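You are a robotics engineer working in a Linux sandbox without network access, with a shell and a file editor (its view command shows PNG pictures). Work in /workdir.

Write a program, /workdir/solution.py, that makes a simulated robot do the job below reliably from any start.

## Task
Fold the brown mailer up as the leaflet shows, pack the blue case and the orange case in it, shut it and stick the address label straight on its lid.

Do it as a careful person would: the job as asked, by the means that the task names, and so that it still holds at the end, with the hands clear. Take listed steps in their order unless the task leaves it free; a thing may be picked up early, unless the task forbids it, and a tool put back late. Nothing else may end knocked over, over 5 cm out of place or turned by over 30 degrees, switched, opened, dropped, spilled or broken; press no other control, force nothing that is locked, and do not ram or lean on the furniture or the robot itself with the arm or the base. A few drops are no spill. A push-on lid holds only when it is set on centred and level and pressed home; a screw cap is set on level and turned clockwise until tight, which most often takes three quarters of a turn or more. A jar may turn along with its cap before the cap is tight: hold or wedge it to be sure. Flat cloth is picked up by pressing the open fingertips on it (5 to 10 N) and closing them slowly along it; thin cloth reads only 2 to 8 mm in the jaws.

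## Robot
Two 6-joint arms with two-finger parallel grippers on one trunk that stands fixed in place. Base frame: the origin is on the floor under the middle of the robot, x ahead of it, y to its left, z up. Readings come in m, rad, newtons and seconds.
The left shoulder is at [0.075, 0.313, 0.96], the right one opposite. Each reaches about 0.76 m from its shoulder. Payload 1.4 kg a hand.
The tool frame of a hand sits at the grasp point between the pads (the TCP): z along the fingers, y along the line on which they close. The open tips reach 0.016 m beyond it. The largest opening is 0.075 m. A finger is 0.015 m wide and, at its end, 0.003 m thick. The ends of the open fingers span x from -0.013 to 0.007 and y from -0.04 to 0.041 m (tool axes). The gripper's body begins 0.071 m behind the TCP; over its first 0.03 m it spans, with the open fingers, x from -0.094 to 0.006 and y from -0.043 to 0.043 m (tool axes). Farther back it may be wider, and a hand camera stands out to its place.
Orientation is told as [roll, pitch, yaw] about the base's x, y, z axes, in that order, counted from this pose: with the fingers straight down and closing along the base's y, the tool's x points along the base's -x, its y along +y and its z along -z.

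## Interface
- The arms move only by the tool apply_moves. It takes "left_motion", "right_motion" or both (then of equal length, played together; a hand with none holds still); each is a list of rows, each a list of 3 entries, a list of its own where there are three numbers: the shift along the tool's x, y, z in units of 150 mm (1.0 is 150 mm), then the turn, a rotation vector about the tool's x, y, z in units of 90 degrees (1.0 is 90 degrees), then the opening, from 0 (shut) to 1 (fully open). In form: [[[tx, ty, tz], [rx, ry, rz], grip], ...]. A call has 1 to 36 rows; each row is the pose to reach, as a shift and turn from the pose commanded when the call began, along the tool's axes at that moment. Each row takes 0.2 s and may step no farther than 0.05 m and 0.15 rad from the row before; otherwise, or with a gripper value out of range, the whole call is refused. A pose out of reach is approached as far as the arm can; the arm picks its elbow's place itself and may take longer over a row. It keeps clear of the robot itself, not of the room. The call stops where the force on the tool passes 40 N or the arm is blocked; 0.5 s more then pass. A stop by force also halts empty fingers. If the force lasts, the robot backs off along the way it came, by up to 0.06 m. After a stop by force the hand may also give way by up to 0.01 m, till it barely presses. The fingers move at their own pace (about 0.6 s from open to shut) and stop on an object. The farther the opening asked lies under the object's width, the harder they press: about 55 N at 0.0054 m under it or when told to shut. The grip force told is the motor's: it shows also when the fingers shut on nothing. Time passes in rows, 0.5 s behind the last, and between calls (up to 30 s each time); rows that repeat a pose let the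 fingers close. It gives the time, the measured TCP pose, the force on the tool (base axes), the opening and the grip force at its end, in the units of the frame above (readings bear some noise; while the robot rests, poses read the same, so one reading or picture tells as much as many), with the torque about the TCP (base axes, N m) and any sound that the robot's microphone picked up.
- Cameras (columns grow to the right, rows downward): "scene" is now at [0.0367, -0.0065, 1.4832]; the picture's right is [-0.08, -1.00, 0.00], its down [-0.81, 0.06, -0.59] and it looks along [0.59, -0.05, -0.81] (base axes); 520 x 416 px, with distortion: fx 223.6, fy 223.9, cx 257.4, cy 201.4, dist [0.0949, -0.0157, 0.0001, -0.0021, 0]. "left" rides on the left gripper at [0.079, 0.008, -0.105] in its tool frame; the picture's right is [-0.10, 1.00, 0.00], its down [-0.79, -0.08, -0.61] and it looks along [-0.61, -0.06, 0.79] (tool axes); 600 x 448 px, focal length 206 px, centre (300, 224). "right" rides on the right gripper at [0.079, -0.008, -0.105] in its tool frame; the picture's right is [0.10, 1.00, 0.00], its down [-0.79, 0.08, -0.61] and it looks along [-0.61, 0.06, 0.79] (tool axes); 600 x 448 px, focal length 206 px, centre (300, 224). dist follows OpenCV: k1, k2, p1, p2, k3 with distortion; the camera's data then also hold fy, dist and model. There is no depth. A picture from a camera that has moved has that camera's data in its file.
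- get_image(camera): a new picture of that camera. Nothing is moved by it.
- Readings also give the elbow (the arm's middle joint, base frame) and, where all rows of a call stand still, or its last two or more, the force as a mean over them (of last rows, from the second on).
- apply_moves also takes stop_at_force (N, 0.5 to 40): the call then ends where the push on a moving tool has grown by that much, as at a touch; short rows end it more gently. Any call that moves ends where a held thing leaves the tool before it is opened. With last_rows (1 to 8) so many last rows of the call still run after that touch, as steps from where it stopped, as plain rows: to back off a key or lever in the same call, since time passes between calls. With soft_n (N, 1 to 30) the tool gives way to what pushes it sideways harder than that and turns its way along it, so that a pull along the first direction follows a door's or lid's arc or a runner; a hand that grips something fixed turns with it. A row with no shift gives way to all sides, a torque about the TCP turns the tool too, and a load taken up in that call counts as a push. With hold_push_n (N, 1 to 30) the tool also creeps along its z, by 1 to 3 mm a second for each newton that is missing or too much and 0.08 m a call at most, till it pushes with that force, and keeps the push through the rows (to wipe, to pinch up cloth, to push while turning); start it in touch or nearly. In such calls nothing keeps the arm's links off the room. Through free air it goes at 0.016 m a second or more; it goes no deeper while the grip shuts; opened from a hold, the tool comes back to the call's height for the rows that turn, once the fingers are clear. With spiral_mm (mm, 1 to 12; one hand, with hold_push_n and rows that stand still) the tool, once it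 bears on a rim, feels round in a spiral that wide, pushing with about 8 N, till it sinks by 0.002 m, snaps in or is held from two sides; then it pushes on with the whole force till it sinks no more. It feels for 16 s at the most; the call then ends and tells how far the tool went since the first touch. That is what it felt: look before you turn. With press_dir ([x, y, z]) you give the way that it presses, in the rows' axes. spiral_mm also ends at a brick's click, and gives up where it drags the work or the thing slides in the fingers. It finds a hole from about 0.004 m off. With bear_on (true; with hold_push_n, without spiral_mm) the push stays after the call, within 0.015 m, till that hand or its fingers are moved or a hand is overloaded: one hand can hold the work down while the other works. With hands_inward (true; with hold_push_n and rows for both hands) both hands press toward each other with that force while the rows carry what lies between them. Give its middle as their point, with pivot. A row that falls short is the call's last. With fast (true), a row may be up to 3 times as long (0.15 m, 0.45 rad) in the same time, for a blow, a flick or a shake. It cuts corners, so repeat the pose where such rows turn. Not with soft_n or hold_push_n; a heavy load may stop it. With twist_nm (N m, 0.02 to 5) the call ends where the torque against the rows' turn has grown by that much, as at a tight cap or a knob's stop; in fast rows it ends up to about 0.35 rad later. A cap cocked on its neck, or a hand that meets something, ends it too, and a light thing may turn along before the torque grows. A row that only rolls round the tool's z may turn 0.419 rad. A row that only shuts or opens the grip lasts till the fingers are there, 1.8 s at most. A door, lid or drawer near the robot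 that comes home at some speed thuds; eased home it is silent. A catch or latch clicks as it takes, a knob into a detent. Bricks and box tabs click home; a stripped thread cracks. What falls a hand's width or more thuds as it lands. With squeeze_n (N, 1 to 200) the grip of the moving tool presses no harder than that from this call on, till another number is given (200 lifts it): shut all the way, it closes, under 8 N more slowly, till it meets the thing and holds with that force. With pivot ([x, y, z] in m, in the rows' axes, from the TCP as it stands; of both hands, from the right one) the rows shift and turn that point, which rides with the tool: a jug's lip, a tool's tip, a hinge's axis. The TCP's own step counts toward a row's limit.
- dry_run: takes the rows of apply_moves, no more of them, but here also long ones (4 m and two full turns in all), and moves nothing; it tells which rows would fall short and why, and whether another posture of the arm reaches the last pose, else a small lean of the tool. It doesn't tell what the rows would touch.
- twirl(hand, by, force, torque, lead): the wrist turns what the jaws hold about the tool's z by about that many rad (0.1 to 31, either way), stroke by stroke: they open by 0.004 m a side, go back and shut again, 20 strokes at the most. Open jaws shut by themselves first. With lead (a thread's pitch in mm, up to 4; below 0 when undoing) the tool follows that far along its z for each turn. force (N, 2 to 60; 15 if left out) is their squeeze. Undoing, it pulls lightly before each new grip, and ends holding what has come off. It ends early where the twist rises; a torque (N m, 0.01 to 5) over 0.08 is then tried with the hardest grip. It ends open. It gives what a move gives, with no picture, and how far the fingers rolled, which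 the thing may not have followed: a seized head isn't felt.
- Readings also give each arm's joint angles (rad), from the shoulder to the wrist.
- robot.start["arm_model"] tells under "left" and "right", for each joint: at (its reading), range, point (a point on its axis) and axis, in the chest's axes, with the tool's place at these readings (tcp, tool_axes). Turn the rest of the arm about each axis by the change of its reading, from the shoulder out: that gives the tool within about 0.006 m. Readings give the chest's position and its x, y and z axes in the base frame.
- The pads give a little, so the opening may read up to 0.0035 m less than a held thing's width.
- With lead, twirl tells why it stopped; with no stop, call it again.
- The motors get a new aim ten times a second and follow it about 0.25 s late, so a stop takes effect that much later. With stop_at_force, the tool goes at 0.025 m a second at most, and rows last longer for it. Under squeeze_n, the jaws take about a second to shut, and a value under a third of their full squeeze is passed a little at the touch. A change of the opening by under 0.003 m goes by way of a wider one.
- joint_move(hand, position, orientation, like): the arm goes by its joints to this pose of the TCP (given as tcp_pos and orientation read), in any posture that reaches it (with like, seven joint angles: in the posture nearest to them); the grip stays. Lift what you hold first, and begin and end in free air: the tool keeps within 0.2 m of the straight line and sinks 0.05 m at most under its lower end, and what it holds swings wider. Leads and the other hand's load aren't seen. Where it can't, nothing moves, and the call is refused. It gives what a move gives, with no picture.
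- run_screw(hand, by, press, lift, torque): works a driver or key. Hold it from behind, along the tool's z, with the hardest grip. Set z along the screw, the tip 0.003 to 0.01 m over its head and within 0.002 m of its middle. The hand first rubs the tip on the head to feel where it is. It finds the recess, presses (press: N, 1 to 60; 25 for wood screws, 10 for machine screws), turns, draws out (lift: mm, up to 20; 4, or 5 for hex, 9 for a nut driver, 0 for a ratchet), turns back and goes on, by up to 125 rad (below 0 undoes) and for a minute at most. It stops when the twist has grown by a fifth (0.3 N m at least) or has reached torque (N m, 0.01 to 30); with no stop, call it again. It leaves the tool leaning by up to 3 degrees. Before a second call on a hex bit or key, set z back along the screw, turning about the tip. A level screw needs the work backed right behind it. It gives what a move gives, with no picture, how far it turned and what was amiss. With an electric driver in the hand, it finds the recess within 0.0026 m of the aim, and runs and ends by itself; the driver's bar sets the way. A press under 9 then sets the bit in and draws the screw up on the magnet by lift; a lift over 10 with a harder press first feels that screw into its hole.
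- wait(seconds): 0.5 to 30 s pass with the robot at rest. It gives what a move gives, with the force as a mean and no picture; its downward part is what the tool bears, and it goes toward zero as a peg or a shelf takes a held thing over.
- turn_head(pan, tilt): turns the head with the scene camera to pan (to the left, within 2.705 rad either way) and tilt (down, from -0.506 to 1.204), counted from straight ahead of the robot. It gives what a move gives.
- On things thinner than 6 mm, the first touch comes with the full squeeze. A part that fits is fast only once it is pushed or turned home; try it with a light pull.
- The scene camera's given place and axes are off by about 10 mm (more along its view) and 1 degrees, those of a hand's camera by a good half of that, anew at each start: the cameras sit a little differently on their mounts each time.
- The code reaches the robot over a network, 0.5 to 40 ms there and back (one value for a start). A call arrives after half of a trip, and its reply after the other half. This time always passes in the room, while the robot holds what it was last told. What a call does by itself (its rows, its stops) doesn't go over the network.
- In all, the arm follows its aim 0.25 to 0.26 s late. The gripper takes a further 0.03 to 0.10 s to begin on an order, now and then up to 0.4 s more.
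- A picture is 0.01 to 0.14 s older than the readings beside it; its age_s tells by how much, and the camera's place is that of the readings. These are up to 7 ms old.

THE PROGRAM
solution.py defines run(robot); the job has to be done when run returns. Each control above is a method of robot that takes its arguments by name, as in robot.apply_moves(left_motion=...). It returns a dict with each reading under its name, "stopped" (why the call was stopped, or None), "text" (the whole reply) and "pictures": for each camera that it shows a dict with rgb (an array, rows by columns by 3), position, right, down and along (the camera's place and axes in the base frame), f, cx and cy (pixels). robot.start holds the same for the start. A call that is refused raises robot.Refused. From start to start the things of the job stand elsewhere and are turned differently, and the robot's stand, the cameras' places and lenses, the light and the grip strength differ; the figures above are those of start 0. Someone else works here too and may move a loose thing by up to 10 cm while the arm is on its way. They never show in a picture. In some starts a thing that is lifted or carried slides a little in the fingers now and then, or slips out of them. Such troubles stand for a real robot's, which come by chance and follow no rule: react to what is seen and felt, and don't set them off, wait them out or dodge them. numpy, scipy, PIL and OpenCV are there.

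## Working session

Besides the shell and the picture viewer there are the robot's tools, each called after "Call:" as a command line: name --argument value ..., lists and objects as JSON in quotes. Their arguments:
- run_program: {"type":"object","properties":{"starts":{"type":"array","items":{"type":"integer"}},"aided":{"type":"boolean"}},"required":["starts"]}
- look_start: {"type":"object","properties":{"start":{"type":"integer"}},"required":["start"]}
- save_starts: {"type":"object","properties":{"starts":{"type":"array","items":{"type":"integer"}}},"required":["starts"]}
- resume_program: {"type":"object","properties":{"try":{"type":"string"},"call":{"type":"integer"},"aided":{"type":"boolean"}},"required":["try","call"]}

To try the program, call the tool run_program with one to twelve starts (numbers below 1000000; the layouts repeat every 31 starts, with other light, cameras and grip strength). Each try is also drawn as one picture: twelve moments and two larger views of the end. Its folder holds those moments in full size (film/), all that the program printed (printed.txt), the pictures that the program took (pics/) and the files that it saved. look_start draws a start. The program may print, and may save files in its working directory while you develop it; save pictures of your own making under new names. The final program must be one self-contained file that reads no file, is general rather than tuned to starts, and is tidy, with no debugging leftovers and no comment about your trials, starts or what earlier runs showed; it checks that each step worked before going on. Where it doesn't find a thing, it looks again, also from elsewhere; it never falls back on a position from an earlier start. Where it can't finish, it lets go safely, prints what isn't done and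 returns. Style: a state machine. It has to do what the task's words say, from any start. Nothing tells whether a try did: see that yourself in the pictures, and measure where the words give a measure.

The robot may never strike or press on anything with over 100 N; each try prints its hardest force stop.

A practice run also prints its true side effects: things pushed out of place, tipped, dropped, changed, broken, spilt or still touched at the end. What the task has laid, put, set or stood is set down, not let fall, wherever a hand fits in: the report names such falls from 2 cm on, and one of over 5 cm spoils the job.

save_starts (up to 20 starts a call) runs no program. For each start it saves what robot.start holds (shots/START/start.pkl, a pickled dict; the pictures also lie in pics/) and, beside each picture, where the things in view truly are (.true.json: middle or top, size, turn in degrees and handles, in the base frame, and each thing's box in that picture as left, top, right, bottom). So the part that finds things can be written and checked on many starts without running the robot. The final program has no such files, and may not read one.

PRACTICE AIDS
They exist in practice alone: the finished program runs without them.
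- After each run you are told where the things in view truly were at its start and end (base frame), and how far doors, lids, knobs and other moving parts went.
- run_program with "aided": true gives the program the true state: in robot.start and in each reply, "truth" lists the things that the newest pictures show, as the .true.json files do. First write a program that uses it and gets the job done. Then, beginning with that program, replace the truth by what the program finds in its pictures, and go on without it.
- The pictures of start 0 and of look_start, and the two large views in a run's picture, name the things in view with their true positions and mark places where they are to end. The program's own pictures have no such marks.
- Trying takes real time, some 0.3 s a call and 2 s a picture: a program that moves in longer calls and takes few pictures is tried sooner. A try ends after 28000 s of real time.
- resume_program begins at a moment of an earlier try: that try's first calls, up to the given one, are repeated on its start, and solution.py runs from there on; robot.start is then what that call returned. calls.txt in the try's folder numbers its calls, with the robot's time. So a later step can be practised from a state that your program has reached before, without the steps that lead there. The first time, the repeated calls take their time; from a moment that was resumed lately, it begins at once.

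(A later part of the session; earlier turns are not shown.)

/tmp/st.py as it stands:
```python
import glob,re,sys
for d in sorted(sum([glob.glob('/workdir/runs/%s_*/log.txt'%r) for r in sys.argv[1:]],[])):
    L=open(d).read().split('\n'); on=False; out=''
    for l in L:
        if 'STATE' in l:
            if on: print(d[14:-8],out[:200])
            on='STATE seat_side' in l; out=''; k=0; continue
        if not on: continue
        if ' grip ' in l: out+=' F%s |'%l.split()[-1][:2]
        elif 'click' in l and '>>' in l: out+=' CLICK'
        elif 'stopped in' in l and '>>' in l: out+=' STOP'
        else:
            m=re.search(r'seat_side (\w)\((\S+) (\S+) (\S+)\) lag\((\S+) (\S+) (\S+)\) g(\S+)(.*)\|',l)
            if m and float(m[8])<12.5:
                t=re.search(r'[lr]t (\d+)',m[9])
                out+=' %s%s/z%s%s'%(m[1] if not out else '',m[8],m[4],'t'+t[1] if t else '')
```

```bash
cd /workdir && awk '/STATE roll_side/{n++} n>=2' runs/106_start25/log.txt | cut -c1-135 | head -52; echo; python /tmp/st.py 106; grep -B9 -A2 "is stuck" runs/106_start24/log.txt | cut -c1-140
```

```text
 472 STATE roll_side #247 at <x 486 y 121 yaw -64 plate 0 front 83 z 0 roll 0 pitch 0 back 83 lid 0> back 83 front 82 lbe 89 lfe 89 li 
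 474   .stand_side r(74 -9 100) lag(-13 -1 -1) g0.0  | m 2 -2 2 -0d t1
 475   .roll_side r(54 -14 90) lag(-11 -6 -6) g0.0  | m 2 -2 2 -0d t1
 476   .roll_side r(55 -16 67) lag(-14 -8 -12) g40.3  | m 2 -2 2 -0d t1
 477   .roll_side r(64 -22 48) lag(-10 -14 -19) g59.5  | m 2 -2 2 -0d t1
 478   .roll_side r(63 -25 37) lag(-8 -17 -21) g58.8  | m 2 -2 2 -0d t1
 479   .roll_side r(62 -28 24) lag(-8 -20 -23) g53.1  | m 2 -2 2 -0d t1
 480   .roll_side r(63 -28 14) lag(-5 -20 -24) g38.9  | m 2 -2 2 -0d t1
 481   .roll_side r(74 -18 13) lag(2 -10 -12) g32.0  | m 2 -2 1 -0d t1
 482   .roll_side r(76 -15 7) lag(2 -7 -9) g26.0  | m 2 -2 1 -0d t1
 482 STATE seat_side #256 at <x 486 y 121 yaw -64 plate 0 front 83 z 0 roll 0 pitch 0 back 83 lid 0> back 83 front 82 lbe 89 lfe 89 li 
 485   .seat_side r(80 -1 16) lag(-0 -1 -1) g2.3 rbe 91 | m 2 -2 1 -0d
 485 grip 19.900
 485 TROUBLE Trouble("the right side didn't roll over") [('seat_side', 2199)] back 83 front 82 lbe 89 lfe 89 li 98 lo 90 lt 83 rbe 91 r
 485 STATE review_side #257 at <x 486 y 121 yaw -64 plate 0 front 83 z 0 roll 0 pitch 0 back 83 lid 0> back 83 front 82 lbe 89 lfe 89 l
 487   .withdraw r(79 -26 70) lag(-1 0 -0) g12.9 rbe 87 | m 2 -2 1 -0d t1
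 493   .ease l(-80 -1 16) lag(-0 -0 2) g8.4  | m 3 -3 1 -0d
 493   fit n172/0.91 m 3 -3 1 -0d back 84(83) lid 0(1) ro -0(1) ri 1(0)
 493 STATE fold_ears #261 at <x 486 y 121 yaw -64 plate 0 front 83 z 0 roll 0 pitch 0 back 84 lid 0> back 83 front 82 lbe 89 lfe 89 li 
 494   .fold_ears l(-81 -3 13) lag(-1 -2 -1) g8.4  | m 3 -3 1 -0d
 494   fit n175/0.91 m 3 -2 1 -0d back 84(83) lid 0(1)
 494 STATE lift_side #263 at <x 486 y 121 yaw -64 plate 0 front 83 z 0 roll 0 pitch 0 back 84 lid 0> back 83 front 82 lbe 89 lfe 89 li 
 501   .ease l(-78 0 17) lag(1 1 3) g8.4  | m 3 -0 2 -0d
 502   .lift_side l(-80 0 16) lag(2 1 1) g8.4  | m 3 -0 18 -1d t12
 503   .lift_side r(201 -7 30) lag(20 13 17) g0.0  | m 3 -1 18 -1d t12
 505   .lift_side r(168 -8 52) lag(-5 0 7) g0.0 l(-78 -2 13) lag(1 -1 -1) g8.4  | m 5 -0 2 -0d t1
 505   fit n148/0.85 m 3 -3 2 -0d t1 back 83(83) ro 3(1) ri -2(0)
 506   .lift_side r(145 -10 77) lag(-8 -2 4) g0.0  | m 3 -3 2 -0d t1
 506 STATE roll_side #270 at <x 489 y 120 yaw -64 plate 0 front 83 z 0 roll 0 pitch 0 back 83 lid 0> back 83 front 82 lbe 89 lfe 89 li 
 509   .stand_side r(76 -7 103) lag(-11 1 2) g0.0  | m 3 -3 2 -0d t1
 510   .roll_side r(53 -12 91) lag(-12 -4 -5) g0.0  | m 3 -3 2 -0d t1
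 510   .roll_side r(54 -16 69) lag(-15 -8 -11) g39.9  | m 3 -3 2 -0d t1
 512   .roll_side r(63 -22 49) lag(-10 -14 -18) g59.3  | m 3 -3 2 -0d t1
 512   .roll_side r(63 -24 40) lag(-9 -16 -18) g59.3  | m 3 -3 2 -0d t1
 513   .roll_side r(62 -27 26) lag(-8 -19 -22) g52.8  | m 3 -3 2 -0d t1
 514   .roll_side r(62 -28 15) lag(-5 -20 -23) g39.0  | m 3 -3 2 -0d t1
 515   .roll_side r(73 -17 12) lag(1 -9 -12) g32.0  | m 3 -3 2 -0d t1
 516   .roll_side r(77 -13 8) lag(3 -5 -8) g25.9  | m 3 -3 2 -0d t1
 516 STATE seat_side #279 at <x 489 y 120 yaw -64 plate 0 front 83 z 0 roll 0 pitch 0 back 83 lid 0> back 83 front 82 lbe 89 lfe 89 li 
 519   .seat_side r(80 -2 17) lag(-0 -2 -0) g2.0 rbe 91 | m 2 -2 2 -0d t1
 519 grip 19.300
 519 TROUBLE Trouble("the right side didn't roll over") [('seat_side', 2199)] back 83 front 82 lbe 89 lfe 89 li 98 lo 90 lt 83 rbe 91 r
 519 STATE review_side #280 at <x 489 y 120 yaw -64 plate 0 front 83 z 0 roll 0 pitch 0 back 83 lid 0> back 83 front 82 lbe 89 lfe 89 l
 520   .withdraw r(80 -26 74) lag(0 1 2) g13.0 rbe 87 | m 2 -2 1 -0d t1
 526   .ease l(-80 -1 16) lag(1 2 2) g8.4  | m 2 -2 1 -0d
 526   fit n172/0.91 m 3 -3 1 -0d back 84(83) lid 1(1) ro 1(0) ri -1(0)
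 526 STATE fold_ears #284 at <x 489 y 121 yaw -64 plate 0 front 83 z 0 roll 0 pitch 0 back 84 lid 1> back 83 front 82 lbe 89 lfe 89 li 
 528   .fold_ears l(-81 -4 13) lag(0 -1 -1) g8.4  | m 1 -3 1 -0d
 528   fit n173/0.91 m 2 -2 1 -0d back 84(83) lid 1(1)
 528 STATE lift_side #286 at <x 488 y 121 yaw -64 plate 0 front 83 z 0 roll 0 pitch 0 back 84 lid 1> back 83 front 82 lbe 89 lfe 89 li 
 534   .ease l(-80 -3 16) lag(0 0 2) g8.4  | m 2 -3 1 -0d
 535   .lift_side l(-84 -2 16) lag(-0 1 2) g8.4  | m 1 -4 17 -1d t11

106_start10  l8.6/z17t71 F23 | 8.9/z18 CLICK 9.0/z5t83 9.0/z8
106_start10  r8.9/z16t72 F25 | 11.8/z18 CLICK 9.5/z1t81 9.5/z7
106_start13  l8.8/z18t71 F31 | STOP 9.4/z20t77 CLICK 9.5/z5t85 9.5/z7
106_start13  r8.5/z11t68 F32 | 9.1/z13 9.2/z8t72 9.2/z12 9.3/z16 9.6/z2t78 9.5/z8 STOP 9.1/z16 STOP 9.2/z2 9.2/z6 8.7/z18 8.7/z13 8.7/z16 10.2/z20 9.4/z2 9.4/z6 9.3/z21 CLICK STOP 9.3/z2t85 9.2/z6
106_start17  l8.8/z17t70 F31 | 9.4/z19t74 CLICK 9.4/z1t84 9.4/z6
106_start17  r8.7/z18t69 F34 | 8.9/z19 STOP 9.1/z1t78 STOP 8.8/z10 9.3/z18 CLICK 9.1/z1t82 9.1/z5
106_start19  l8.6/z20t72 F26 | STOP 9.3/z19t78 CLICK 9.3/z1t84 9.3/z6
106_start19  r8.8/z11t70 F17 | 9.0/z13 CLICK 9.3/z2t80 9.3/z4
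106_start23  l9.8/z16t69 F4. | 9.9/z20t72 CLICK 9.9/z4t84 9.8/z6
106_start23  r8.6/z18t69 F34 | 9.0/z20 STOP 9.5/z-1t76 STOP 8.8/z8 9.1/z16 CLICK 9.1/z8t80 9.1/z13
106_start24  F9. | 8.7/z18 F33 | STOP 8.6/z19t75 9.9/z3t78 9.9/z5 9.4/z21 CLICK 9.4/z3t83 9.4/z6
106_start24  r8.8/z10t70 F35 | 9.4/z12 CLICK 9.4/z-1t81 9.4/z4
106_start25  l9.1/z16t72 F29 | 9.9/z19t79 CLICK 9.6/z3t83 9.6/z6
106_start25  r2.3/z16 F19 |
106_start25  r2.0/z17 F19 |
106_start25  r8.7/z15t69 F35 | STOP STOP 8.9/z18t73 9.5/z0t78 STOP 8.8/z8 9.0/z19 9.0/z14 9.0/z17 CLICK 9.4/z-0t81 9.4/z3
106_start27  l9.2/z16t71 F34 | 9.6/z18 CLICK 9.6/z5t82 9.7/z6
106_start27  r8.9/z18t72 F24 | 9.2/z20 CLICK 9.3/z2t81 9.3/z6
106_start28  l8.9/z18t71 F26 | 9.0/z18t78 CLICK 9.7/z4t83 10.5/z7
106_start28  r8.8/z19t69 F33 | 8.9/z19 STOP CLICK 10.5/z0t81 9.7/z12
106_start29  l8.8/z19t70 F29 | STOP 9.1/z19 CLICK 9.5/z4t82 9.5/z7
106_start29  r8.9/z13t69 F29 | 9.2/z15 STOP 9.5/z3t79 9.5/z7 9.3/z23 CLICK 9.4/z3 9.3/z8
106_start30  l8.6/z17t72 F36 | STOP 8.8/z19t77 CLICK 9.5/z3t83 9.5/z6
106_start30  r8.8/z12t73 F24 | 9.4/z14 CLICK 9.4/z-1t81 9.4/z5
106_start8  l9.1/z16t75 F25 | 8.9/z20t78 CLICK 10.1/z4t81
106_start8  r8.9/z12t71 F20 | 8.8/z13 CLICK 9.4/z-0t80 9.3/z5
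 346   fit n197/0.93 m 5 3 1 0d back 74(73) lid -1(0) front 87(86)
 346 grasp [43.2 19.1 33.6]
 346 STATE fold_ears #175 at <x 405 y 52 yaw -84 plate 0 front 87 z 0 roll 0 pitch 0 back 74 lid -1> back 73 front 86 lbe 2 cpu 30
 347   .fold_ears r(44 -54 19) lag(1 -0 -2) g2.1  | m 5 3 -0 0d
 347 axes left left back ear room 3 off 13
 356   .overbend l(-112 46 25) lag(1 4 3) g0.0 back 99 lbe 16 lo -0 lt 0 | m 4 2 1 0d t1
 357   .follow l(-113 43 29) lag(-10 16 4) g0.0 front 89 | m 4 2 3 0d t3
 358   .follow l(-108 43 27) lag(-22 23 -0) g0.0 li 0 | m 7 1 1 0d t1
 359   .overbend l(-128 33 42) lag(0 -1 -1) g0.0 back 83 front 87 lbe 5 lo 3 | m 7 1 -0 0d
 359 TROUBLE Trouble('the left back ear is stuck') [('fold_ears', 2108), ('overbend', 1671)] back 83 front 87 lbe 5
 359 STATE review_side #181 at <x 405 y 52 yaw -84 plate 0 front 87 z 0 roll 0 pitch 0 back 74 lid -1> back 83 front 87 lbe 5 cpu 33
 361   .withdraw l(-156 5 87) lag(-0 -1 -1) g0.0  | m 7 1 -0 0d
```

```bash
cd /workdir; ls; wc -l src/*.py; cat mk.sh
```

```text
__pycache__
dev
l
mk.sh
my
old
pics
runs
shots
solution.py
src
src_bak_1710
src_bak_1850
src_bak_1935
src_bak_2020
src_bak_2045
start0
trb
   114 src/a_geom.py
   192 src/b_rig.py
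   180 src/c_model.py
   115 src/d_plan.py
   275 src/e_see.py
   252 src/f_cell.py
   150 src/g_poses.py
   236 src/h_layout.py
   346 src/i_skills.py
   659 src/j_job.py
  2519 total
#!/bin/bash
# development build: library + hooks + stdin
cd /workdir; cat - > /tmp/exp.py; cat src/[a-y]_*.py dev/hooks.py /tmp/exp.py > solution.py; python -c "compile(open('solution.py').read(),'s','exec')"
```

```bash
cd /workdir; cat src/i_skills.py
```

```text
# ---------------------------------------------------------------- small skills that the steps share

class Moved(Trouble):
    """A thing isn't where it was a moment ago."""


def apart(a, b):
    """About how far the rim of a thing is from where it was."""
    return np.linalg.norm(a.middle - b.middle) + 0.1 * abs(wrap(a["yaw"] - b["yaw"], 360)) * DEG


class Skills(Layout):
    def fold(self, changes=None, **more):
        self.mailer = self.mailer.but(changes, **more)

    def measure(self, free=None, guesses=(), view=None):
        """Lay the mailer as it is believed to be onto a new picture, and keep the result if it fits.
        guesses holds, for each part that is in doubt, a list of the folds that it may have."""
        view = view or self.look()

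        def fitted(m):
            for options in guesses:
                m = max((m.but(folds) for folds in options), key=view.filling)
            return Fit(m, [view], LOOSE | (free or {}))

        fit = fitted(self.mailer)
        if fit.share < 0.7:
            m = fit.thing
            rough, _ = search(view, m, view.evidence("card"), range(-40, 41, 5),
                              (m["x"] - 0.13, m["x"] + 0.13), (m["y"] - 0.13, m["y"] + 0.13))
            fit = max(fit, fitted(rough), key=lambda fit: fit.count)
        dev_fit(self, fit, free, [view])  #DEV
        if fit.share < 0.55 or fit.count < 25:
            raise Trouble("the mailer doesn't look as it should")
        self.mailer = fit.thing
        return self.mailer

    def confirm(self, free=None):
        """Make sure that the mailer has stayed in its place while the hands came near."""
        before = self.mailer
        if apart(self.measure(free), before) > 0.012:
            raise Moved("the mailer has been moved")
        return self.mailer

    def best_axes(self, hand, scenes, touching, usual, tilts):
        """Axes for a closed hand whose tip is to follow some points: (mailer, point, way of the other hand) for each moment."""
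        spaces = [self.space(hand, m, other) for m, _, other in scenes]

        def gaps(R):
            ways = [at_tip(point, R) for _, point, _ in scenes]
            for way, (m, _, _) in zip(ways, scenes):
                yield min(0.2 * self[hand].joint_margin(way), clearing(way, m, touching[0]) + 0.008)
            for space, way in zip(spaces, ways):
                yield min(gap + 0.014 * (name in touching) for name, gap in space.gaps(way).items())

        R, room = best_of([(0.003 * np.linalg.norm(R - usual), R) for _, R in leanings(tilts)], gaps, 0.012)
        note("axes", hand, touching[0], "room %.0f off %.0f" % (room * 1000, np.linalg.norm(rotvec(usual.T @ R)) / DEG))  #DEV
        if room < -0.004:
            raise Trouble("the %s hand has no room at the %s" % (hand, touching[0]))
        return R

    def press_on(self, way, hand, force):
        """Come down on a waypoint gently from just above it, and bear on it."""
        self.run(hand, way.but(EZ * 0.01), way.but(EZ * 0.004), way, way.but(push=-2 * EZ), way.but(push=-force * EZ), step=0.008, ramp=3)
        excess = np.linalg.norm(self[hand].force) - 26
        note("press", force, self[hand].force)  #DEV
        if excess > 0:
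            self.run(hand, way.but(push=-max(force - excess, 0.6 * force) * EZ))

    def ease(self, hand):
        """Take the push off a hand; gives its waypoint."""
        way = self[hand].goal.but(push=(0, 0, 0))
        self.run(hand, way, ramp=5)
        return way

    def lift_off(self, hand, height=0.03):
        self.run(hand, self.ease(hand).but(EZ * height))

    def let_go(self, hand, grip, distance):
        way = self.ease(hand)
        self.run(hand, way.but(grip=grip), rest=1, squeeze_n=200)
        self.run(hand, way.back(distance, grip))

    def shut(self, hand, squeeze=200, way=None, between=(1.2, 4)):
        """Close the jaws. Tells whether they hold something whose width is between two figures (mm)."""
        arm = self[hand]
        self.run(hand, (way or arm.goal).but(grip=0), rest=2, squeeze_n=squeeze)
        for _ in range(5):
            if arm.squeeze < 10:
                self.run(hand, arm.goal, rest=2)
        arm.holds, arm.taken_at, arm.load = arm.gap * (between[0] < arm.gap * 1000 < between[1]), arm.goal, None
        return arm.holds > 0

    def lag(self, hand):
        """How far the fingertips are from where they were sent."""
        return np.linalg.norm(self[hand].tip() - self[hand].goal.tip)

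    def withdraw(self, hand):
        """Let go and draw a hand back from the work, whatever it was doing."""
        arm = self[hand]
        if not self.parked(hand):
            start = arm.now.but(grip=min(1.0, arm.gap / OPENING + 0.15 * (arm.gap > 0.001)))
            space = self.space(hand, but=("mailer",))
            ends = [start.back(back).but(EZ * up) for back, up in ((0.06, 0), (0.04, 0.03), (0, 0.05), (0.02, 0.01))]
            end = max(ends, key=lambda way: min(space.gap(way), 0.005))
            arm.holds = 0.0
            self.move({hand: [arm.now.but(grip=arm.goal.grip), start, start, end]}, step=0.02, ramp=5, squeeze_n=200)
            self.park(hand)

    def clear_hands(self):
        """Lower what the left hand has lifted to where it was taken from, and draw both hands back."""
        arm = self["left"]
        if arm.holds and arm.goal.p[2] > arm.taken_at.p[2] + 0.015:
            self.withdraw("right")
            far = np.linalg.norm((arm.goal.p - arm.taken_at.p)[:2]) > 0.02
            high = arm.goal.but(EZ * far * max(0, TABLE + 0.085 - arm.goal.tip[2]), push=(0, 0, 0))
            over = arm.taken_at.but(EZ * (high.tip - arm.taken_at.tip))
            self.move({"left": [high, *self.space("left").line(high, over), arm.taken_at]}, step=0.02)
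        for hand in sorted(HANDS, key=lambda hand: self[hand].holds):
            self.withdraw(hand)

    def follow(self, hand, steps, limit):
        """Lead a hand through (waypoint, panel axes) pairs, adding up to a limit the force that its lag shows to be missing.
        Tells whether it kept up."""
        extra = np.zeros(3)
        for way, Q in steps:
            self.run(hand, way.but(push=way.push + Q @ extra), step=0.015)
            if self.lag(hand) > 0.021:
                return False
            extra += 0.7 * Q.T @ self[hand].stiffness(way) @ (way.tip - self[hand].tip())
            extra *= min(1, limit / np.linalg.norm(extra))
        return self.lag(hand) < 0.012

    def overbend(self, hand, panel, spot, top, force, usual, tilts, other_states=(), counter=None):
        """Push a small panel round its crease with the closed fingertips, far enough for it to stay upright.
        With counter, the other hand pushes back at the end."""
        m = self.mailer

        def on(angle, m=m):
            point, Q = m.but({panel: angle}).on(panel, *spot, -4.5)
            return point + EZ * 0.006 * (angle < -20), Q

        angles = (-30, 0, 35, 70, 105, 135, top)
        scenes = [(state.but({panel: max(a, 0)}), on(a, state)[0], None) for state in (m, *other_states) for a in angles]
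        R = self.best_axes(hand, scenes, (panel, "lid") if "wing" in panel else (panel,), m.R @ usual, tilts)

        def way(angle, share=0.0):
            point, Q = on(angle)
            return at_tip(point, R, push=Q[:, 2] * force * share)

        self.go(hand, way(-33))
        self.run(hand, way(-5), way(12, 0.8), way(30, 1), step=0.012)
        if not self.follow(hand, [(way(a, 1), on(a)[1]) for a in (60, 90, 120, 140, top, top)], limit=2):
            self.run(hand, self[hand].now.but(grip=0), way(20), way(20).back(0.03), step=0.015)
            raise Trouble("the %s is stuck" % panel)
        if counter:
            self.run_both({hand: way(top, 1.6), OTHER[hand]: counter})
        self.wait(2)
        dev_moved(self, {}, True)  #DEV
        if counter:
            self.run_both({hand: way(top, 0.8), OTHER[hand]: counter.but(push=-3 * EZ)})
        self.run(hand, way(130, 0.4), way(100), way(70), step=0.015)
        away = max((way(70).back(0.03), way(70).but(EZ * 0.03)), key=lambda way: min(self[hand].joint_margin(way), 0.05))
        self.run(hand, away, step=0.015)
        self.fold({panel: 90})

    def take_side(self):
        """Take hold of the finished left side with the left hand."""
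        way = side_grip(self.mailer, "left", 0.45)
        self.go("left", way.back(0.075))
        self.confirm({"back": 3, "lid": 4, "flap": 8})
        way = side_grip(self.mailer, "left", 0.45)
        self.run("left", way, step=0.02)
        if not self.shut("left", 50, between=(5, 16)):
            raise Trouble("the left hand didn't get hold of the side wall")

    def carry_box(self, to):
        """Set the box down elsewhere with the left hand, which holds its side."""
        start = side_grip(self.mailer, "left")
        self.fold(x=to["x"], y=to["y"], yaw=to["yaw"])
        end = side_grip(self.mailer, "left")
        self.run("left", start, start.but(EZ * 0.012), end.but(EZ * 0.012), end, end.but(push=-4 * EZ), ramp=5, step=0.02)

    # ------------------------------------------------------------ the cases

    def spot_case(self, name):
        """Find a case with the scene camera, and failing that with the left hand's from above the table."""
        case = self.find_case(name, self.look())
        if case is None:
            self.park()
            case = self.find_case(name, self.look())
        for x, y in ((0.35, 0.3), (0.45, 0.1)):
            if case is None:
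                self.go("left", Way([x, y, 1.0], DOWN @ rot_y(-0.5), 1.0))
                case = self.find_case(name, self.look("left"))
        if case is None:
            raise Trouble("the %s case isn't to be seen" % name)
        self.cases[name] = case

    def case_hold(self, name, case, leans=CASE_LEANS):
        """The end (as the case named from it) and lean at which the left hand best takes a case, and the room that it has."""
        options = [(1e-4 * abs(forward - PACKING_LEAN), (case.but(yaw=case["yaw"] + turn), forward))
                   for turn in (0, 180) for forward in leans]
        hold, room = best_of(options, lambda hold: [self.case_room(name, hold[0], self.mailer, hold[1])], 0.015)
        return *hold, room

    def check_case(self, name, case):
        """See from close by where a case lies exactly."""
        seen = self.find_case(name, self.look("left"), (case["x"] - 0.03, case["x"] + 0.03), (case["y"] - 0.03, case["y"] + 0.03))
        if seen:
            seen = seen.but(yaw=case["yaw"] + wrap(seen["yaw"] - case["yaw"], 180))
        if not seen or apart(seen, case) > 0.025:
            raise Moved("the %s case has been moved" % name)
        self.cases[name] = seen
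        return seen

    def pull_case(self, name):
        """Draw a case that is hard to take hold of to a better place, with both fingertips on its top."""
        case, space = self.cases[name], self.space("left", but=(name, "other arm"))
        home = np.degrees(np.arctan2(*(shoulder("left") - case.middle)[1::-1]))
        things, rim = self.obstacles([name]).values(), rim_points(self.mailer, 0.01)

        def way(place, R, up=0.0, push=(0, 0, 0)):
            return at_tip(place.at(0, 0, 17) + EZ * up, rot_z((place["yaw"] - case["yaw"]) * DEG) @ R, 0.42, push=push)

        def gaps(option):
            R, place = option
            yield space.gap(way(case, R)) - 0.002
            yield space.gap(way(case, R, 0.04)) - 0.002
            yield space.gap(way(place, R)) - 0.002
            for step in (case.toward(place, t) for t in (0.4, 0.7, 1)):
                yield min(step.distance(rim).min(), *(thing.distance(rim_points(step) - EZ * 0.006).min() for thing in things)) + 0.004
            yield place["x"] - self.bench.edge - 0.035
            yield self.case_hold(name, place, CASE_LEANS[:3])[2] - 0.004

        axes = [(1e-4 * tilt, aim(lean(tilt, home + side), rot_z((home + side) * DEG)[:, 0])) for tilt in (25, 40, 55) for side in (0, -30, 30)]
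        places = [(0.03 * far + 5e-5 * (abs(turn) + abs(side)), case.but(x=case["x"] + far * np.cos((home + side) * DEG), y=case["y"] + far * np.sin((home + side) * DEG), yaw=case["yaw"] + turn))
                  for far in (0.03, 0.06, 0.09, 0.13, 0.17) for side in (0, -35, 35, -70, 70) for turn in (0, -30, 30)]
        (R, place), room = best_of([(a + b, (R, place)) for a, R in axes for b, place in places], gaps, 0.01)
        note("pull", name, case, place, "room %.0f" % (room * 1000))  #DEV
        if room < -0.004:
            raise Trouble("the %s case is out of reach" % name)
        self.go("left", way(case, R, 0.04))
        seen = self.check_case(name, case)
        case, place = seen, place.but(yaw=seen["yaw"] + place["yaw"] - case["yaw"])
        self.press_on(way(case, R), "left", 6)
        drag = 2.7 * unit(place.middle - case.middle) - 6 * EZ
        self.run("left", *[way(case.toward(place, t), R, push=drag) for t in np.linspace(0, 1, 6)], step=0.015, rest=1)
        self.run("left", way(place, R, push=-6 * EZ), way(place, R), way(place, R, 0.05))
        self.cases[name] = place
        self.cases[name] = self.find_case(name, self.look("left"), (place["x"] - 0.06, place["x"] + 0.06), (place["y"] - 0.06, place["y"] + 0.06)) or place

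    def take_case(self, name, case, forward):
        """Close the left hand on a case; gives the case as it lay."""
        self.go("left", case_grip(case, 0.9, forward).but(EZ * 0.05))
        case = self.check_case(name, case)
        self.run("left", case_grip(case, 0.9, forward), step=0.015)
        if not self.shut("left", 50, between=(38, 48)):
            raise Moved("the left hand missed the %s case" % name)
        arm, inside = self["left"], [case.at(x, y, 8) for x in (-14, 14) for y in np.linspace(-31, 31, 5)]
        arm.load = (inside - arm.goal.p) @ arm.goal.R
        del self.cases[name]
        return case

    def move_case(self, name, balls, room):
        """Take a case out of some balls, if there is a place with more room than it has."""
        for _ in range(3):
            case, forward, reach = self.case_hold(name, self.cases[name])
            if reach > 0.004:
                break
            self.pull_case(name)
        place, better = self.parking_place(name, balls, forward)
        if better > room + 0.004:
            case = self.take_case(name, case, forward)
            end = case_grip(place, 0, forward)
            self.run("left", case_grip(case, 0, forward).but(EZ * 0.035, push=EZ), step=0.025)
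            self.go("left", end.but(EZ * 0.035, push=EZ), margin=0.015)
            self.run("left", end.but(EZ * 0.006), end.but(push=-1.5 * EZ), step=0.01, rest=1)
            self.run("left", end.but(grip=0.9), rest=1, squeeze_n=200)
            self.run("left", end.but(EZ * 0.05, 0.9))
            self.cases[name] = place

    def pack_case(self, name, x):
        """Lay a case into the open box, x from its middle."""
        case, forward, _ = self.case_hold(name, self.cases[name], [PACKING_LEAN])
        case = self.take_case(name, case, forward)
        self.run("left", case_grip(case, 0).but(EZ * 0.035, push=EZ), step=0.025)
        m = self.confirm({"back": 3, "lid": 3})

        def way(y, z, grip=0.0):
            return case_grip(Case(x=m.at(x, y, 0)[0], y=m.at(x, y, 0)[1], z=z / 1000, yaw=m["yaw"]), grip)

        self.go("left", way(-8, 82).but(push=EZ))
        self.run("left", way(6, 62), way(6, 40), way(4, 10), way(4, 3).but(push=-1.5 * EZ), step=0.012, rest=1)
        self.run("left", way(4, 3, 0.69), rest=1, squeeze_n=200)
        self.run("left", way(2, 30, 0.69), way(-8, 85, 0.69), step=0.02)

    def case_in_box(self, name, view):
        """Where a case lies flat on the floor of the box, in the box's own millimetres; None if it doesn't."""
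        m = self.mailer
        start = Case(x=m["x"], y=m["y"], z=CARD, yaw=m["yaw"])
        rough, filled = search(view, start, view.evidence(name), range(-30, 31, 10), (m["x"] - 0.07, m["x"] + 0.07),
                               (m["y"] - 0.07, m["y"] + 0.07), height=0.015, step=0.003)
        x, y, _ = m.own(rough.middle)
        note("in box", name, "filled %.2f at %.0f %.0f %.0f" % (filled, x, y, wrap(rough["yaw"] - m["yaw"], 180))); compare(self)  #DEV
        return x if filled > 0.04 and abs(x) < 60 and abs(y) < 28 else None

    # ------------------------------------------------------------ sliding the flat blank

    def slide_stroke(self, to, force=6):
        """Slide the blank to another place under one fingertip of each hand."""
        m = self.mailer
        spots = [(x * s, y) for s in (1, -1) for x, y in ((110, 0), (110, 30), (110, -30), (170, 0), (100, -75), (55, -75), (100, 75),
                                                          (50, 130), (50, 175), (95, 160), (40, 222), (55, 0))] + [(0, -70), (0, 222), (0, 150)]

        def way(hand, spot, t, z=3, down=0, drag=0):
            here, ahead = (blank_between(m, to, k).at(*spot, z) for k in (t, t + 0.01))
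            return at_tip(here, aim(lean(20, SIDE[hand] * 135), -EX), push=down * (drag * unit(ahead - here + 1e-9) - EZ))

        def room(hand, spot):
            space, ways = self.space(hand, but=("mailer", "other arm")), [way(hand, spot, t) for t in (0, 0.5, 1)]
            return min(min(space.gap(w, ["table"]), w.tip[0] - self.bench.edge - 0.005) for w in ways)

        def spread(pair):
            return min(0.28, *((way("left", pair[0], t).p - way("right", pair[1], t).p)[1] for t in (0, 0.5, 1)))

        def ease(hand, spot):
            return min(0.25, *(self[hand].joint_margin(way(hand, spot, t)) for t in (0, 0.5, 1)))

        usable = [{spot: ease(hand, spot) for spot in spots if room(hand, spot) > 0.012} for hand in HANDS]
        pair = max(((a, b) for a in usable[0] for b in usable[1]), default=None,
                   key=lambda pair: spread(pair) + 0.4 * (usable[0][pair[0]] + usable[1][pair[1]]))
        if pair is None or spread(pair) < 0.1:
            raise Trouble("the hands find no places on the blank to slide it by")
        chosen = dict(zip(HANDS, pair))
        for hand in sorted(HANDS, key=lambda h: SIDE[h] * (self[h].goal.p - way(h, chosen[h], 0).p)[1]):
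            self.go(hand, way(hand, chosen[hand], 0, 35))
        m = self.confirm()
        n = int(max(np.linalg.norm(way(h, chosen[h], 1).p - way(h, chosen[h], 0).p) for h in HANDS) / 0.014) + 2
        self.run_both({h: [way(h, s, 0, 18), way(h, s, 0, 8), way(h, s, 0), way(h, s, 0, down=force)] for h, s in chosen.items()}, step=0.012)
        self.run_both({h: [way(h, s, t, down=force, drag=0.62) for t in np.linspace(0, 1, n)] for h, s in chosen.items()}, rest=1)
        self.run_both({h: [way(h, s, 1, down=force), way(h, s, 1), way(h, s, 1, 40)] for h, s in chosen.items()}, ramp=3)
        self.mailer = to
        self.measure({"x": 0.01, "y": 0.01, "yaw": 5})
```

```bash
cd /workdir; sed -n 1,340p src/j_job.py
```

```text
# ---------------------------------------------------------------- the job, as a state machine

# For each state that sorts things out after a failure, the states that it serves.
REVIEWS = {
    "look_round": (),
    "review_blank": ("clear_cases", "slide_blank", "pinch_side", "take_front"),
    "review_front": ("raise_floor", "crease_back", "stand_front"),
    "review_side": ("fold_ears", "lift_side", "roll_side", "seat_side", "swap_hands"),
    "review_box": ("place_box", "pack", "fold_wings", "bend_flap", "tuck_lid", "press_lid", "check_lid"),
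    "review_label": ("take_label", "stick_label", "smooth_label")}
TRIES = 4
PARTS = ("left side", "right side", "blue case", "orange case", "lid", "label")


class Job(Skills):
    """Each state is a method that does one step, checks it and names the next state."""

    def __init__(self, robot):
        super().__init__(robot)
        self.grasp = FRONT_GRASP
        self.side = "left"
        self.done, self.visits = set(), Counter()

    def work(self, state="look_round"):
        failures = Counter()
        while state:
            dev_state(self, state)  #DEV
            self.visits[state] += 1
            try:
                state = getattr(self, state)()
            except (Trouble, self.robot.Refused) as trouble:
                dev_trouble(self, trouble)  #DEV
                failures[state, self.side] += 1
                if failures[state, self.side] == TRIES:
                    return self.give_up(trouble)
                state = next(review for review, states in REVIEWS.items() if state in (review, *states))

    def give_up(self, trouble):
        for _ in range(2):
            with suppress(Trouble, self.robot.Refused):
                self.clear_hands()
        note("GAVE UP")  #DEV
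        print("Stopped, as %s. Not done: %s." % (trouble, ", ".join(part for part in PARTS if part not in self.done)))

    # ------------------------------------------------------------ getting ready

    def look_round(self):
        self.take(self.robot.turn_head(pan=0.0, tilt=1.0))
        self.park("right", "left")
        view = self.look()
        fit = self.find_blank(view, LOOSE)
        self.mailer = fit.thing
        if self.sight_blank(view) is None:
            raise Trouble("the flat mailer isn't to be seen")
        self.survey(view)
        self.calibrate()
        self.survey(self.look())
        x, y, yaw = STATIONS["closing"][0]
        self.choose_label_hold([Mailer(x=x, y=y, yaw=yaw + turn) for turn in (-10, 0, 10)])
        for name in STATIONS:
            self.choose_station(name, but=CASES)
        return "clear_cases"

    def clear_cases(self):
        """Take the cases out of the room that the folding needs."""
        self.measure()
        for name in CASES:
            self.spot_case(name)
        balls = self.work_balls()
        for name in sorted(CASES, key=lambda name: self.cases[name]["x"]):
            room = (self.cases[name].distance(balls[:, :3]) - balls[:, 3]).min()
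            if room < 0.012:
                self.move_case(name, balls, room)
        self.park()
        for name in CASES:
            self.spot_case(name)
        return "slide_blank"

    def slide_blank(self):
        self.measure()
        for _ in range(9):
            if apart(self.mailer, self.stations["scoop"]) < 0.014:
                return "pinch_side"
            self.slide_stroke(self.slide_path()[1])
        raise Trouble("the blank doesn't slide to its place")

    def review_blank(self):
        self.clear_hands()
        self.mailer = Mailer(x=self.mailer["x"], y=self.mailer["y"], yaw=self.mailer["yaw"])
        return "clear_cases"

    # ------------------------------------------------------------ front and back wall

    def touch_end(self, m, tilt, grip):
        """Run the left hand's outer fingertip along the table up to the end of the left side. Gives the blank as it is felt there."""
        def way(r, **more):
            return end_way(m, 0, r, tilt, grip, **more)

        self.run("left", way(125, above=8), way(124, above=2), way(124, down=4), step=0.007, ramp=2)
        self.run("left", way(115, inward=4, down=4), step=0.007, ramp=1.5, rest=1)
        miss = m.own(self["left"].tip(finger_toward(way(0).R, -EZ))) + [FLOOR_X + 114, 0, 0]
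        dev_side('touch %s' % miss)  #DEV
        x, y, z = m.at(np.clip(miss[0], -6, 6), 0, np.clip(miss[2], -4, 4))
        return m.but(x=x, y=y, z=z - TABLE)

    def scoop_side(self, m):
        """Curl the end up by the friction of a pad on its edge, till it stays off the table; then slide the pad under it and pinch."""
        for tilt, lifts in ((10, (2, 10)), (14, (2, 10, 20, 31))):
            felt = self.touch_end(m, tilt, 0.55)
            self.run("left", end_way(felt, 0, 115, tilt, 0.55, inward=4), end_way(felt, 2, 115, tilt, 0.55, inward=4), step=0.005, ramp=1.5)
            self.run("left", *[end_way(felt, lift, 114, tilt, 0.55, inward=3.5, up=0.5) for lift in lifts[1:]], step=0.009, rest=len(lifts) // 2)
            dev_side('up')  #DEV
            self.run("left", end_way(felt, lifts[-1] / 3, 115, tilt, 0.55, inward=1.5), end_way(felt, lifts[-1] / 3, 127, tilt, 0.55), step=0.012)
            dev_side('off')  #DEV
        self.run("left", end_way(felt, 0, 125, 25, 0.36, above=4), end_way(felt, 0, 123, 25, 0.36, down=2), end_way(felt, 0, 114, 25, 0.36, inward=2.5, down=2), step=0.007, ramp=1.5)
        dev_side('in')  #DEV
        self.run("left", end_way(felt, 5, 112, 35, 0.36, inward=2.5), end_way(felt, 9, 106, 50, 0.36, inward=2.5), end_way(felt, 12, 96, 62, 0.3, inward=2.5, up=0.3), step=0.007, rest=1)
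        dev_side('under')  #DEV
        R = self["left"].goal.R
        finger = finger_toward(R, -EZ)
        tip = self["left"].tip(finger)
        self.run("left", at_tip(tip, R, 0.3, finger, m.way(1, 0, 0.5)), at_tip(tip, R, 0.04, finger, 0.5 * EZ))
        return self.shut("left")

    def pinch_side(self):
        """Work a finger under the end of the left side, which is limp enough for that, while the right hand holds the blank."""
        m = self.mailer
        point = m.at(40, -10, 3)
        R = self.best_axes("right", [(m, point + EZ * 0.001, end_way(m, 0, 123, 10, 0.6))], ("floor", "table"), m.R @ heading(-20, 62, 0, -1), (0, 15, 28, 40))
        self.go("left", end_way(m, 0, 123, 10, 0.6, above=25))
        self.go("right", at_tip(point + EZ * 0.025, R))
        m = self.confirm()
        self.press_on(at_tip(m.at(40, -10, 3), R), "right", 14)
        for _ in range(4):
            if self.scoop_side(m):
                break
            self.run("left", end_way(m, 12, 130, 50, 0.55), end_way(m, 6, 125, 10, 0.55), step=0.02)
        else:
            raise Trouble("the left hand doesn't get under the blank")
        self.lift_off("right")
        return "take_front"

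    def take_front(self):
        """Lift the blank by its left side, and hand its front wall to the right hand."""
        self.park("right")
        self.mailer = hanging(self.stations["handover"])
        start, end = self["left"].goal, lifted_way(self.mailer)
        self.run("left", start.but(EZ * 0.03), start.toward(end, 0.25).but(EZ * 0.02), end, step=0.02)
        self.wait(1)
        sway = {"x": 0.012, "y": 0.012, "yaw": 5, "roll": 5, "pitch": 5, "back": 2, "left outer": 6, "left inner": 8}
        self.go("right", front_way(self.measure(sway).but(front=4), FRONT_GRASP).back(0.055, 0.9))
        way = front_way(self.measure(sway).but(front=4), FRONT_GRASP)
        self.run("right", way.back(0.04, 0.9), way.but(grip=0.9), step=0.015)
        self.run("right", way.but(grip=0.16), rest=1)
        if not self.shut("right"):
            raise Trouble("the right hand missed the front wall")
        self.let_go("left", 0.6, 0.05)
        return "raise_floor"

    def measure_grasp(self, free):
        """See the mailer, and with it where the right hand holds the front wall."""
        R, t = self.measure(free).frames["front"]
        (x, y, _), fingers = (self["right"].tip() - t) @ R * 1000, self["right"].pose[1][:, 2] @ R
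        self.grasp = x, -FLOOR_Y - y, np.degrees(np.arctan2(-fingers[0], fingers[1]))
        note("grasp", np.array(self.grasp))  #DEV

    def hold_front(self, *steps, **options):
        """Take the front wall through (mailer, push) pairs."""
        self.run("right", *[front_way(m, self.grasp, push) for m, push in steps], **options)
        self.mailer = steps[-1][0]

    def raise_floor(self):
        """Stand the floor up about the back crease, while the left hand holds the back wall down."""
        self.hold_front((self.stations["raising"].but(plate=20, front=8, z=0.008), (0, 0)), step=0.015)
        self.mailer = self.stations["raising"].but(propped=1, pitch=-16, back=7, front=9)
        self.measure_grasp({"pitch": 4, "roll": 3, "front": 4, "back": 4})
        m = self.stations["raising"].but(plate=20, front=8)
        point = m.at(-25, 80, 3)
        scenes = [(m.but(plate=a), point + EZ * 0.001, front_way(m.but(plate=a), self.grasp)) for a in (20, 82)]
        R = self.best_axes("left", scenes, ("back", "lid", "table"), m.R @ aim(lean(15, 126), rot_z(200 * DEG)[:, 0]), (0, 15, 28, 40))
        self.go("left", at_tip(point + EZ * 0.04, R))
        self.run_both({"left": at_tip(point + EZ * 0.014, R), "right": front_way(m, self.grasp)}, step=0.012)
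        self.press_on(at_tip(point, R), "left", 16)
        self.mailer = m.but(plate=22, front=5)
        self.measure_grasp({"plate": 3, "front": 4, "lid": 3})
        m = self.mailer.but(front=3, lid=0)
        for plate in (35, 60, 82):
            c, s = np.cos(plate * DEG), np.sin(plate * DEG)
            self.hold_front((m.but(plate=plate), (2 * s + plate / 20 * c, 2 * c - plate / 20 * s)), step=0.015)
        self.lift_off("left", 0.02)
        self.done.add("floor")
        self.park("left")
        return "crease_back"

    def crease_back(self):
        """Turn the blank to where the right hand can bend the back crease right over, and then to where its sides are folded."""
        m, there = self.mailer.but(yaw=wrap(self.mailer["yaw"], 360), front=2), self.stations["creasing"]
        self.hold_front((m.but(plate=76, z=0.005), (0, 0)), *[(spun(m, there, t).but(plate=76 + 10 * t, z=0.008), (0, 0)) for t in np.linspace(0, 1, 7)])
        for plate, push in ((88, (0, -2)), (95, (1.5, -6)), (108, (1, -6)), (120, (0, -6)), (132, (-1, -5)), (143, (-1.5, -4))):
            self.hold_front((there.but(plate=plate), push), step=0.012)
        self.hold_front((there.but(plate=151), (-1.5, -4)))
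        self.wait(20)
        self.done.add("back")
        self.hold_front((there.but(plate=120), (0, -3)), (there.but(plate=100, z=0.008), (0, 0)))
        m = self.stations["left"]
        self.hold_front(*[(swung_back(there, m, t), (0, 0)) for t in np.linspace(0, 1, 6)])
        return "stand_front"

    def stand_front(self):
        """Lay the floor on the table, which leaves the back wall standing, and fold the front wall up."""
        m = self.mailer.but({name: self.stations["left"][name] for name in ("x", "y", "z", "yaw", "roll", "pitch", "plate", "back")})
        self.hold_front((m.but(plate=36, front=4, z=0.004), (0, 0)), (m.but(plate=20, front=24), (0, -2)),
                        (m.but(front=52), (0, -3)), (m.but(front=75), (0, -4)), (m.but(front=88), (0, -5)), step=0.015)
        self.fold(back=78, front=87)
        self.measure_grasp({"back": 8, "lid": 3, "front": 3})
        return "fold_ears"

    def review_front(self):
        """Take the front wall again if it was lost and stands off the table."""
        self.withdraw("left")
        if not self["right"].holds:
            self.withdraw("right")
            self.fold(z=0, roll=0, pitch=0, propped=0)
            stances = [{"plate": 0, "back": 0}] + [{"plate": a * on_lid, "back": a * (1 - on_lid)} for a in (25, 50, 75) for on_lid in (0, 1)]
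            m = self.measure({"plate": 8, "back": 8, "front": 10}, [stances, [{"front": a} for a in (0, 30, 55)]])
            way = front_way(m, FRONT_GRASP)
            if way.tip[2] < TABLE + 0.012:
                return "review_blank"
            self.go("right", way.back(0.05, 0.5))
            self.run("right", way.but(grip=0.5), step=0.015)
            if not self.shut("right"):
                raise Trouble("the right hand missed the front wall")
            self.grasp = FRONT_GRASP
        return "stand_front" if "back" in self.done else "crease_back" if "floor" in self.done else "raise_floor"

    # ------------------------------------------------------------ the sides

    def fold_ears(self):
        """Fold in the two ears of a side, while the other hand presses the box onto the table."""
        hand, s = self.side, -SIDE[self.side]
        self.run(OTHER[hand], self[OTHER[hand]].goal.but(push=-12 * EZ), ramp=4)
        for wall, k, spot in (("back", 1, (35, 17)), ("front", -1, (31, 27))):
            ear = "%s %s ear" % (hand, wall)
            if ear not in self.done:
                usual = aim(lean(40, 90 - 90 * s - 25 * k * s), -s * EX)
                self.overbend(hand, ear, (s * (EAR_X + spot[0]), k * (FLOOR_Y + spot[1])), 158, 40 / spot[0], usual,
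                              (20, 30, 40, 50, 60), [self.mailer.but(back=92)] * (wall == "back"))
                self.done.add(ear)
        self.measure({"back": 5, "lid": 3})
        return "lift_side"

    def lift_side(self):
        """Tip the box with the other hand, so that a fingertip gets under a side that lies flat, and set it down again."""
        m, hand, other = self.mailer, self.side, OTHER[self.side]
        self.clicked = False
        self.go(hand, side_way(m, hand, 0, 0, 60, r=76, y=-20, off=0, above=20))
        hold = self.ease(other)

        def tipped(share):
            if hand == "left":
                return hold.but(EZ * 0.04 * share)
            return turned(hold, m.at(-85, 0, 0), m.way(0, -12 * DEG * share, 0)).but(push=-3 * EZ)

        self.run(other, tipped(1), step=0.02)
        self.run(hand, side_way(m, hand, 0, 0, 60, r=36, y=-20, off=0, above=13), step=0.015)
        lifts = [side_way(m, hand, 20, 0, 60, y=-16, press=1), side_way(m, hand, 25, 0, 59, press=1.3), side_way(m, hand, 30, 0, 56, press=1.3)]
        self.run_both({hand: lifts, other: [tipped(0.5), hold, hold.but(push=-14 * EZ)]}, step=0.012, ramp=5)
        self.fold(side_folds(hand, 30, 0))
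        m = self.measure({"back": 4, hand + " outer": 10, hand + " inner": 8})
        self.run(hand, side_way(m, hand, 50, 0, 42, press=1.2), step=0.012)
        if hand == "left":
            self.stand_side(rest=3)
            self.run(hand, side_way(m, hand, 60, 0, 30), side_way(m, hand, 35, 0, 50), side_way(m, hand, 35, 0, 50, r=80), step=0.015)
            self.fold(side_folds(hand, 50, 0))
            self.nudge_back()
            self.meet_side()
        return "roll_side"

    def stand_side(self, **options):
        m, hand = self.mailer, self.side
        self.run(hand, side_way(m, hand, 70, 0, 25, press=1.3), side_way(m, hand, 90, 5, 10, press=1.5), step=0.012, **options)

    def meet_side(self):
        """Bring a fingertip to the outside of a side that stands off the table."""
        m, hand = self.mailer, self.side
        outer, rolled = m[hand + " outer"], m[hand + " top"] + m[hand + " inner"]
        if rolled > 45:
            self.go(hand, side_way(m, hand, outer, rolled, 0, r=42, off=25, grip=0.6))
            self.run(hand, side_way(m, hand, outer, rolled, 0, r=42, off=0, grip=0.6, pull=(-1, -2)), step=0.012)
            self.run(hand, roll_way(m, hand, rolled - 10, 42, 2, (-2, -2.5)), step=0.012)
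        else:
            self.go(hand, side_way(m, hand, outer - 15, 0, 50, r=80))
            self.run(hand, side_way(m, hand, outer - 15, 0, 50))
            self.run(hand, side_way(m, hand, 50, 0, 42, press=1.2), step=0.012)

    def nudge_back(self):
        """Push the back wall upright by the lid's left wing; it has sagged since it was creased."""
        m = self.mailer
        states = [m.but(back=angle) for angle in (m["back"] - 10, m["back"], 86, 100)]
        spots = [state.on("left wing", -104, 160, -6) for state in states]
        scenes = [(max(state, m, key=lambda m: m["back"]), point, None) for state, (point, _) in zip(states, spots)]
        R = self.best_axes("left", scenes, ("left wing",), m.R @ aim(lean(45, 170), -EY), (20, 30, 40, 50, 60, 72))
        ways = [at_tip(point, R, push=Q[:, 2] * force) for (point, Q), force in zip(spots, (0, 0.2, 0.5, 0.8))]
        self.go("left", ways[0])
        self.run("left", *ways[1:], step=0.015, rest=2)
        self.run("left", ways[2].back(0), ways[1].back(0), ways[1].toward(ways[0], 0.5).back(0), step=0.015)
        self.fold(back=85)

    def roll_side(self):
        """Roll the inner wall of a side over the ears and down into the box."""
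        m, hand = self.mailer, self.side
        begun = m[hand + " top"] + m[hand + " inner"]
        if begun <= 45:
            self.stand_side()
            self.run(hand, side_way(m, hand, 92, 30, 5, r=36, off=4, press=2), step=0.012)
        for rolled, r, outside, pull in ((60, 34, 4, (-2, -2)), (80, 34, 18, (-1.5, -3)), (95, 34, 16, (-1.5, -3.5)),
                                         (112, 34, 12, (-1.5, -4)), (128, 35, 2, (-1, -4)), (150, 39, 2, (0, -2)), (162, 44, 2, (0, -1))):
            if begun <= 45:
                self.run(hand, roll_way(m, hand, rolled, r, outside, pull), step=0.012)
            elif rolled > begun - 10:
                self.run(hand, roll_way(m, hand, rolled, max(r, 42), 2, pull), step=0.012)
        self.fold(side_done(hand))
        return "seat_side"

    def seat_side(self):
        """Squeeze a rolled side lightly and stroke it downward, till the tab of its inner wall clicks into the floor."""
        hand = self.side
        way = side_grip(self.mailer, hand).but(EZ * 0.003)
        for squeeze, lift in ((20, 0), (35, 0.002), (50, 0.004)):
            self.run(hand, way.but(EZ * lift), rest=6, squeeze_n=squeeze, step=0.005)
            width = self[hand].gap
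            note('grip', self.reply[hand + '_grip_force'])  #DEV
            if width < 0.0105:
                break
            self.run(hand, way.but(EZ * lift, width / OPENING + 0.12), rest=1)
        if not 0.005 < width < 0.014 or self.lag(hand) > 0.025:
            raise Trouble("the %s side didn't roll over" % hand)
        for _ in range(7):
```

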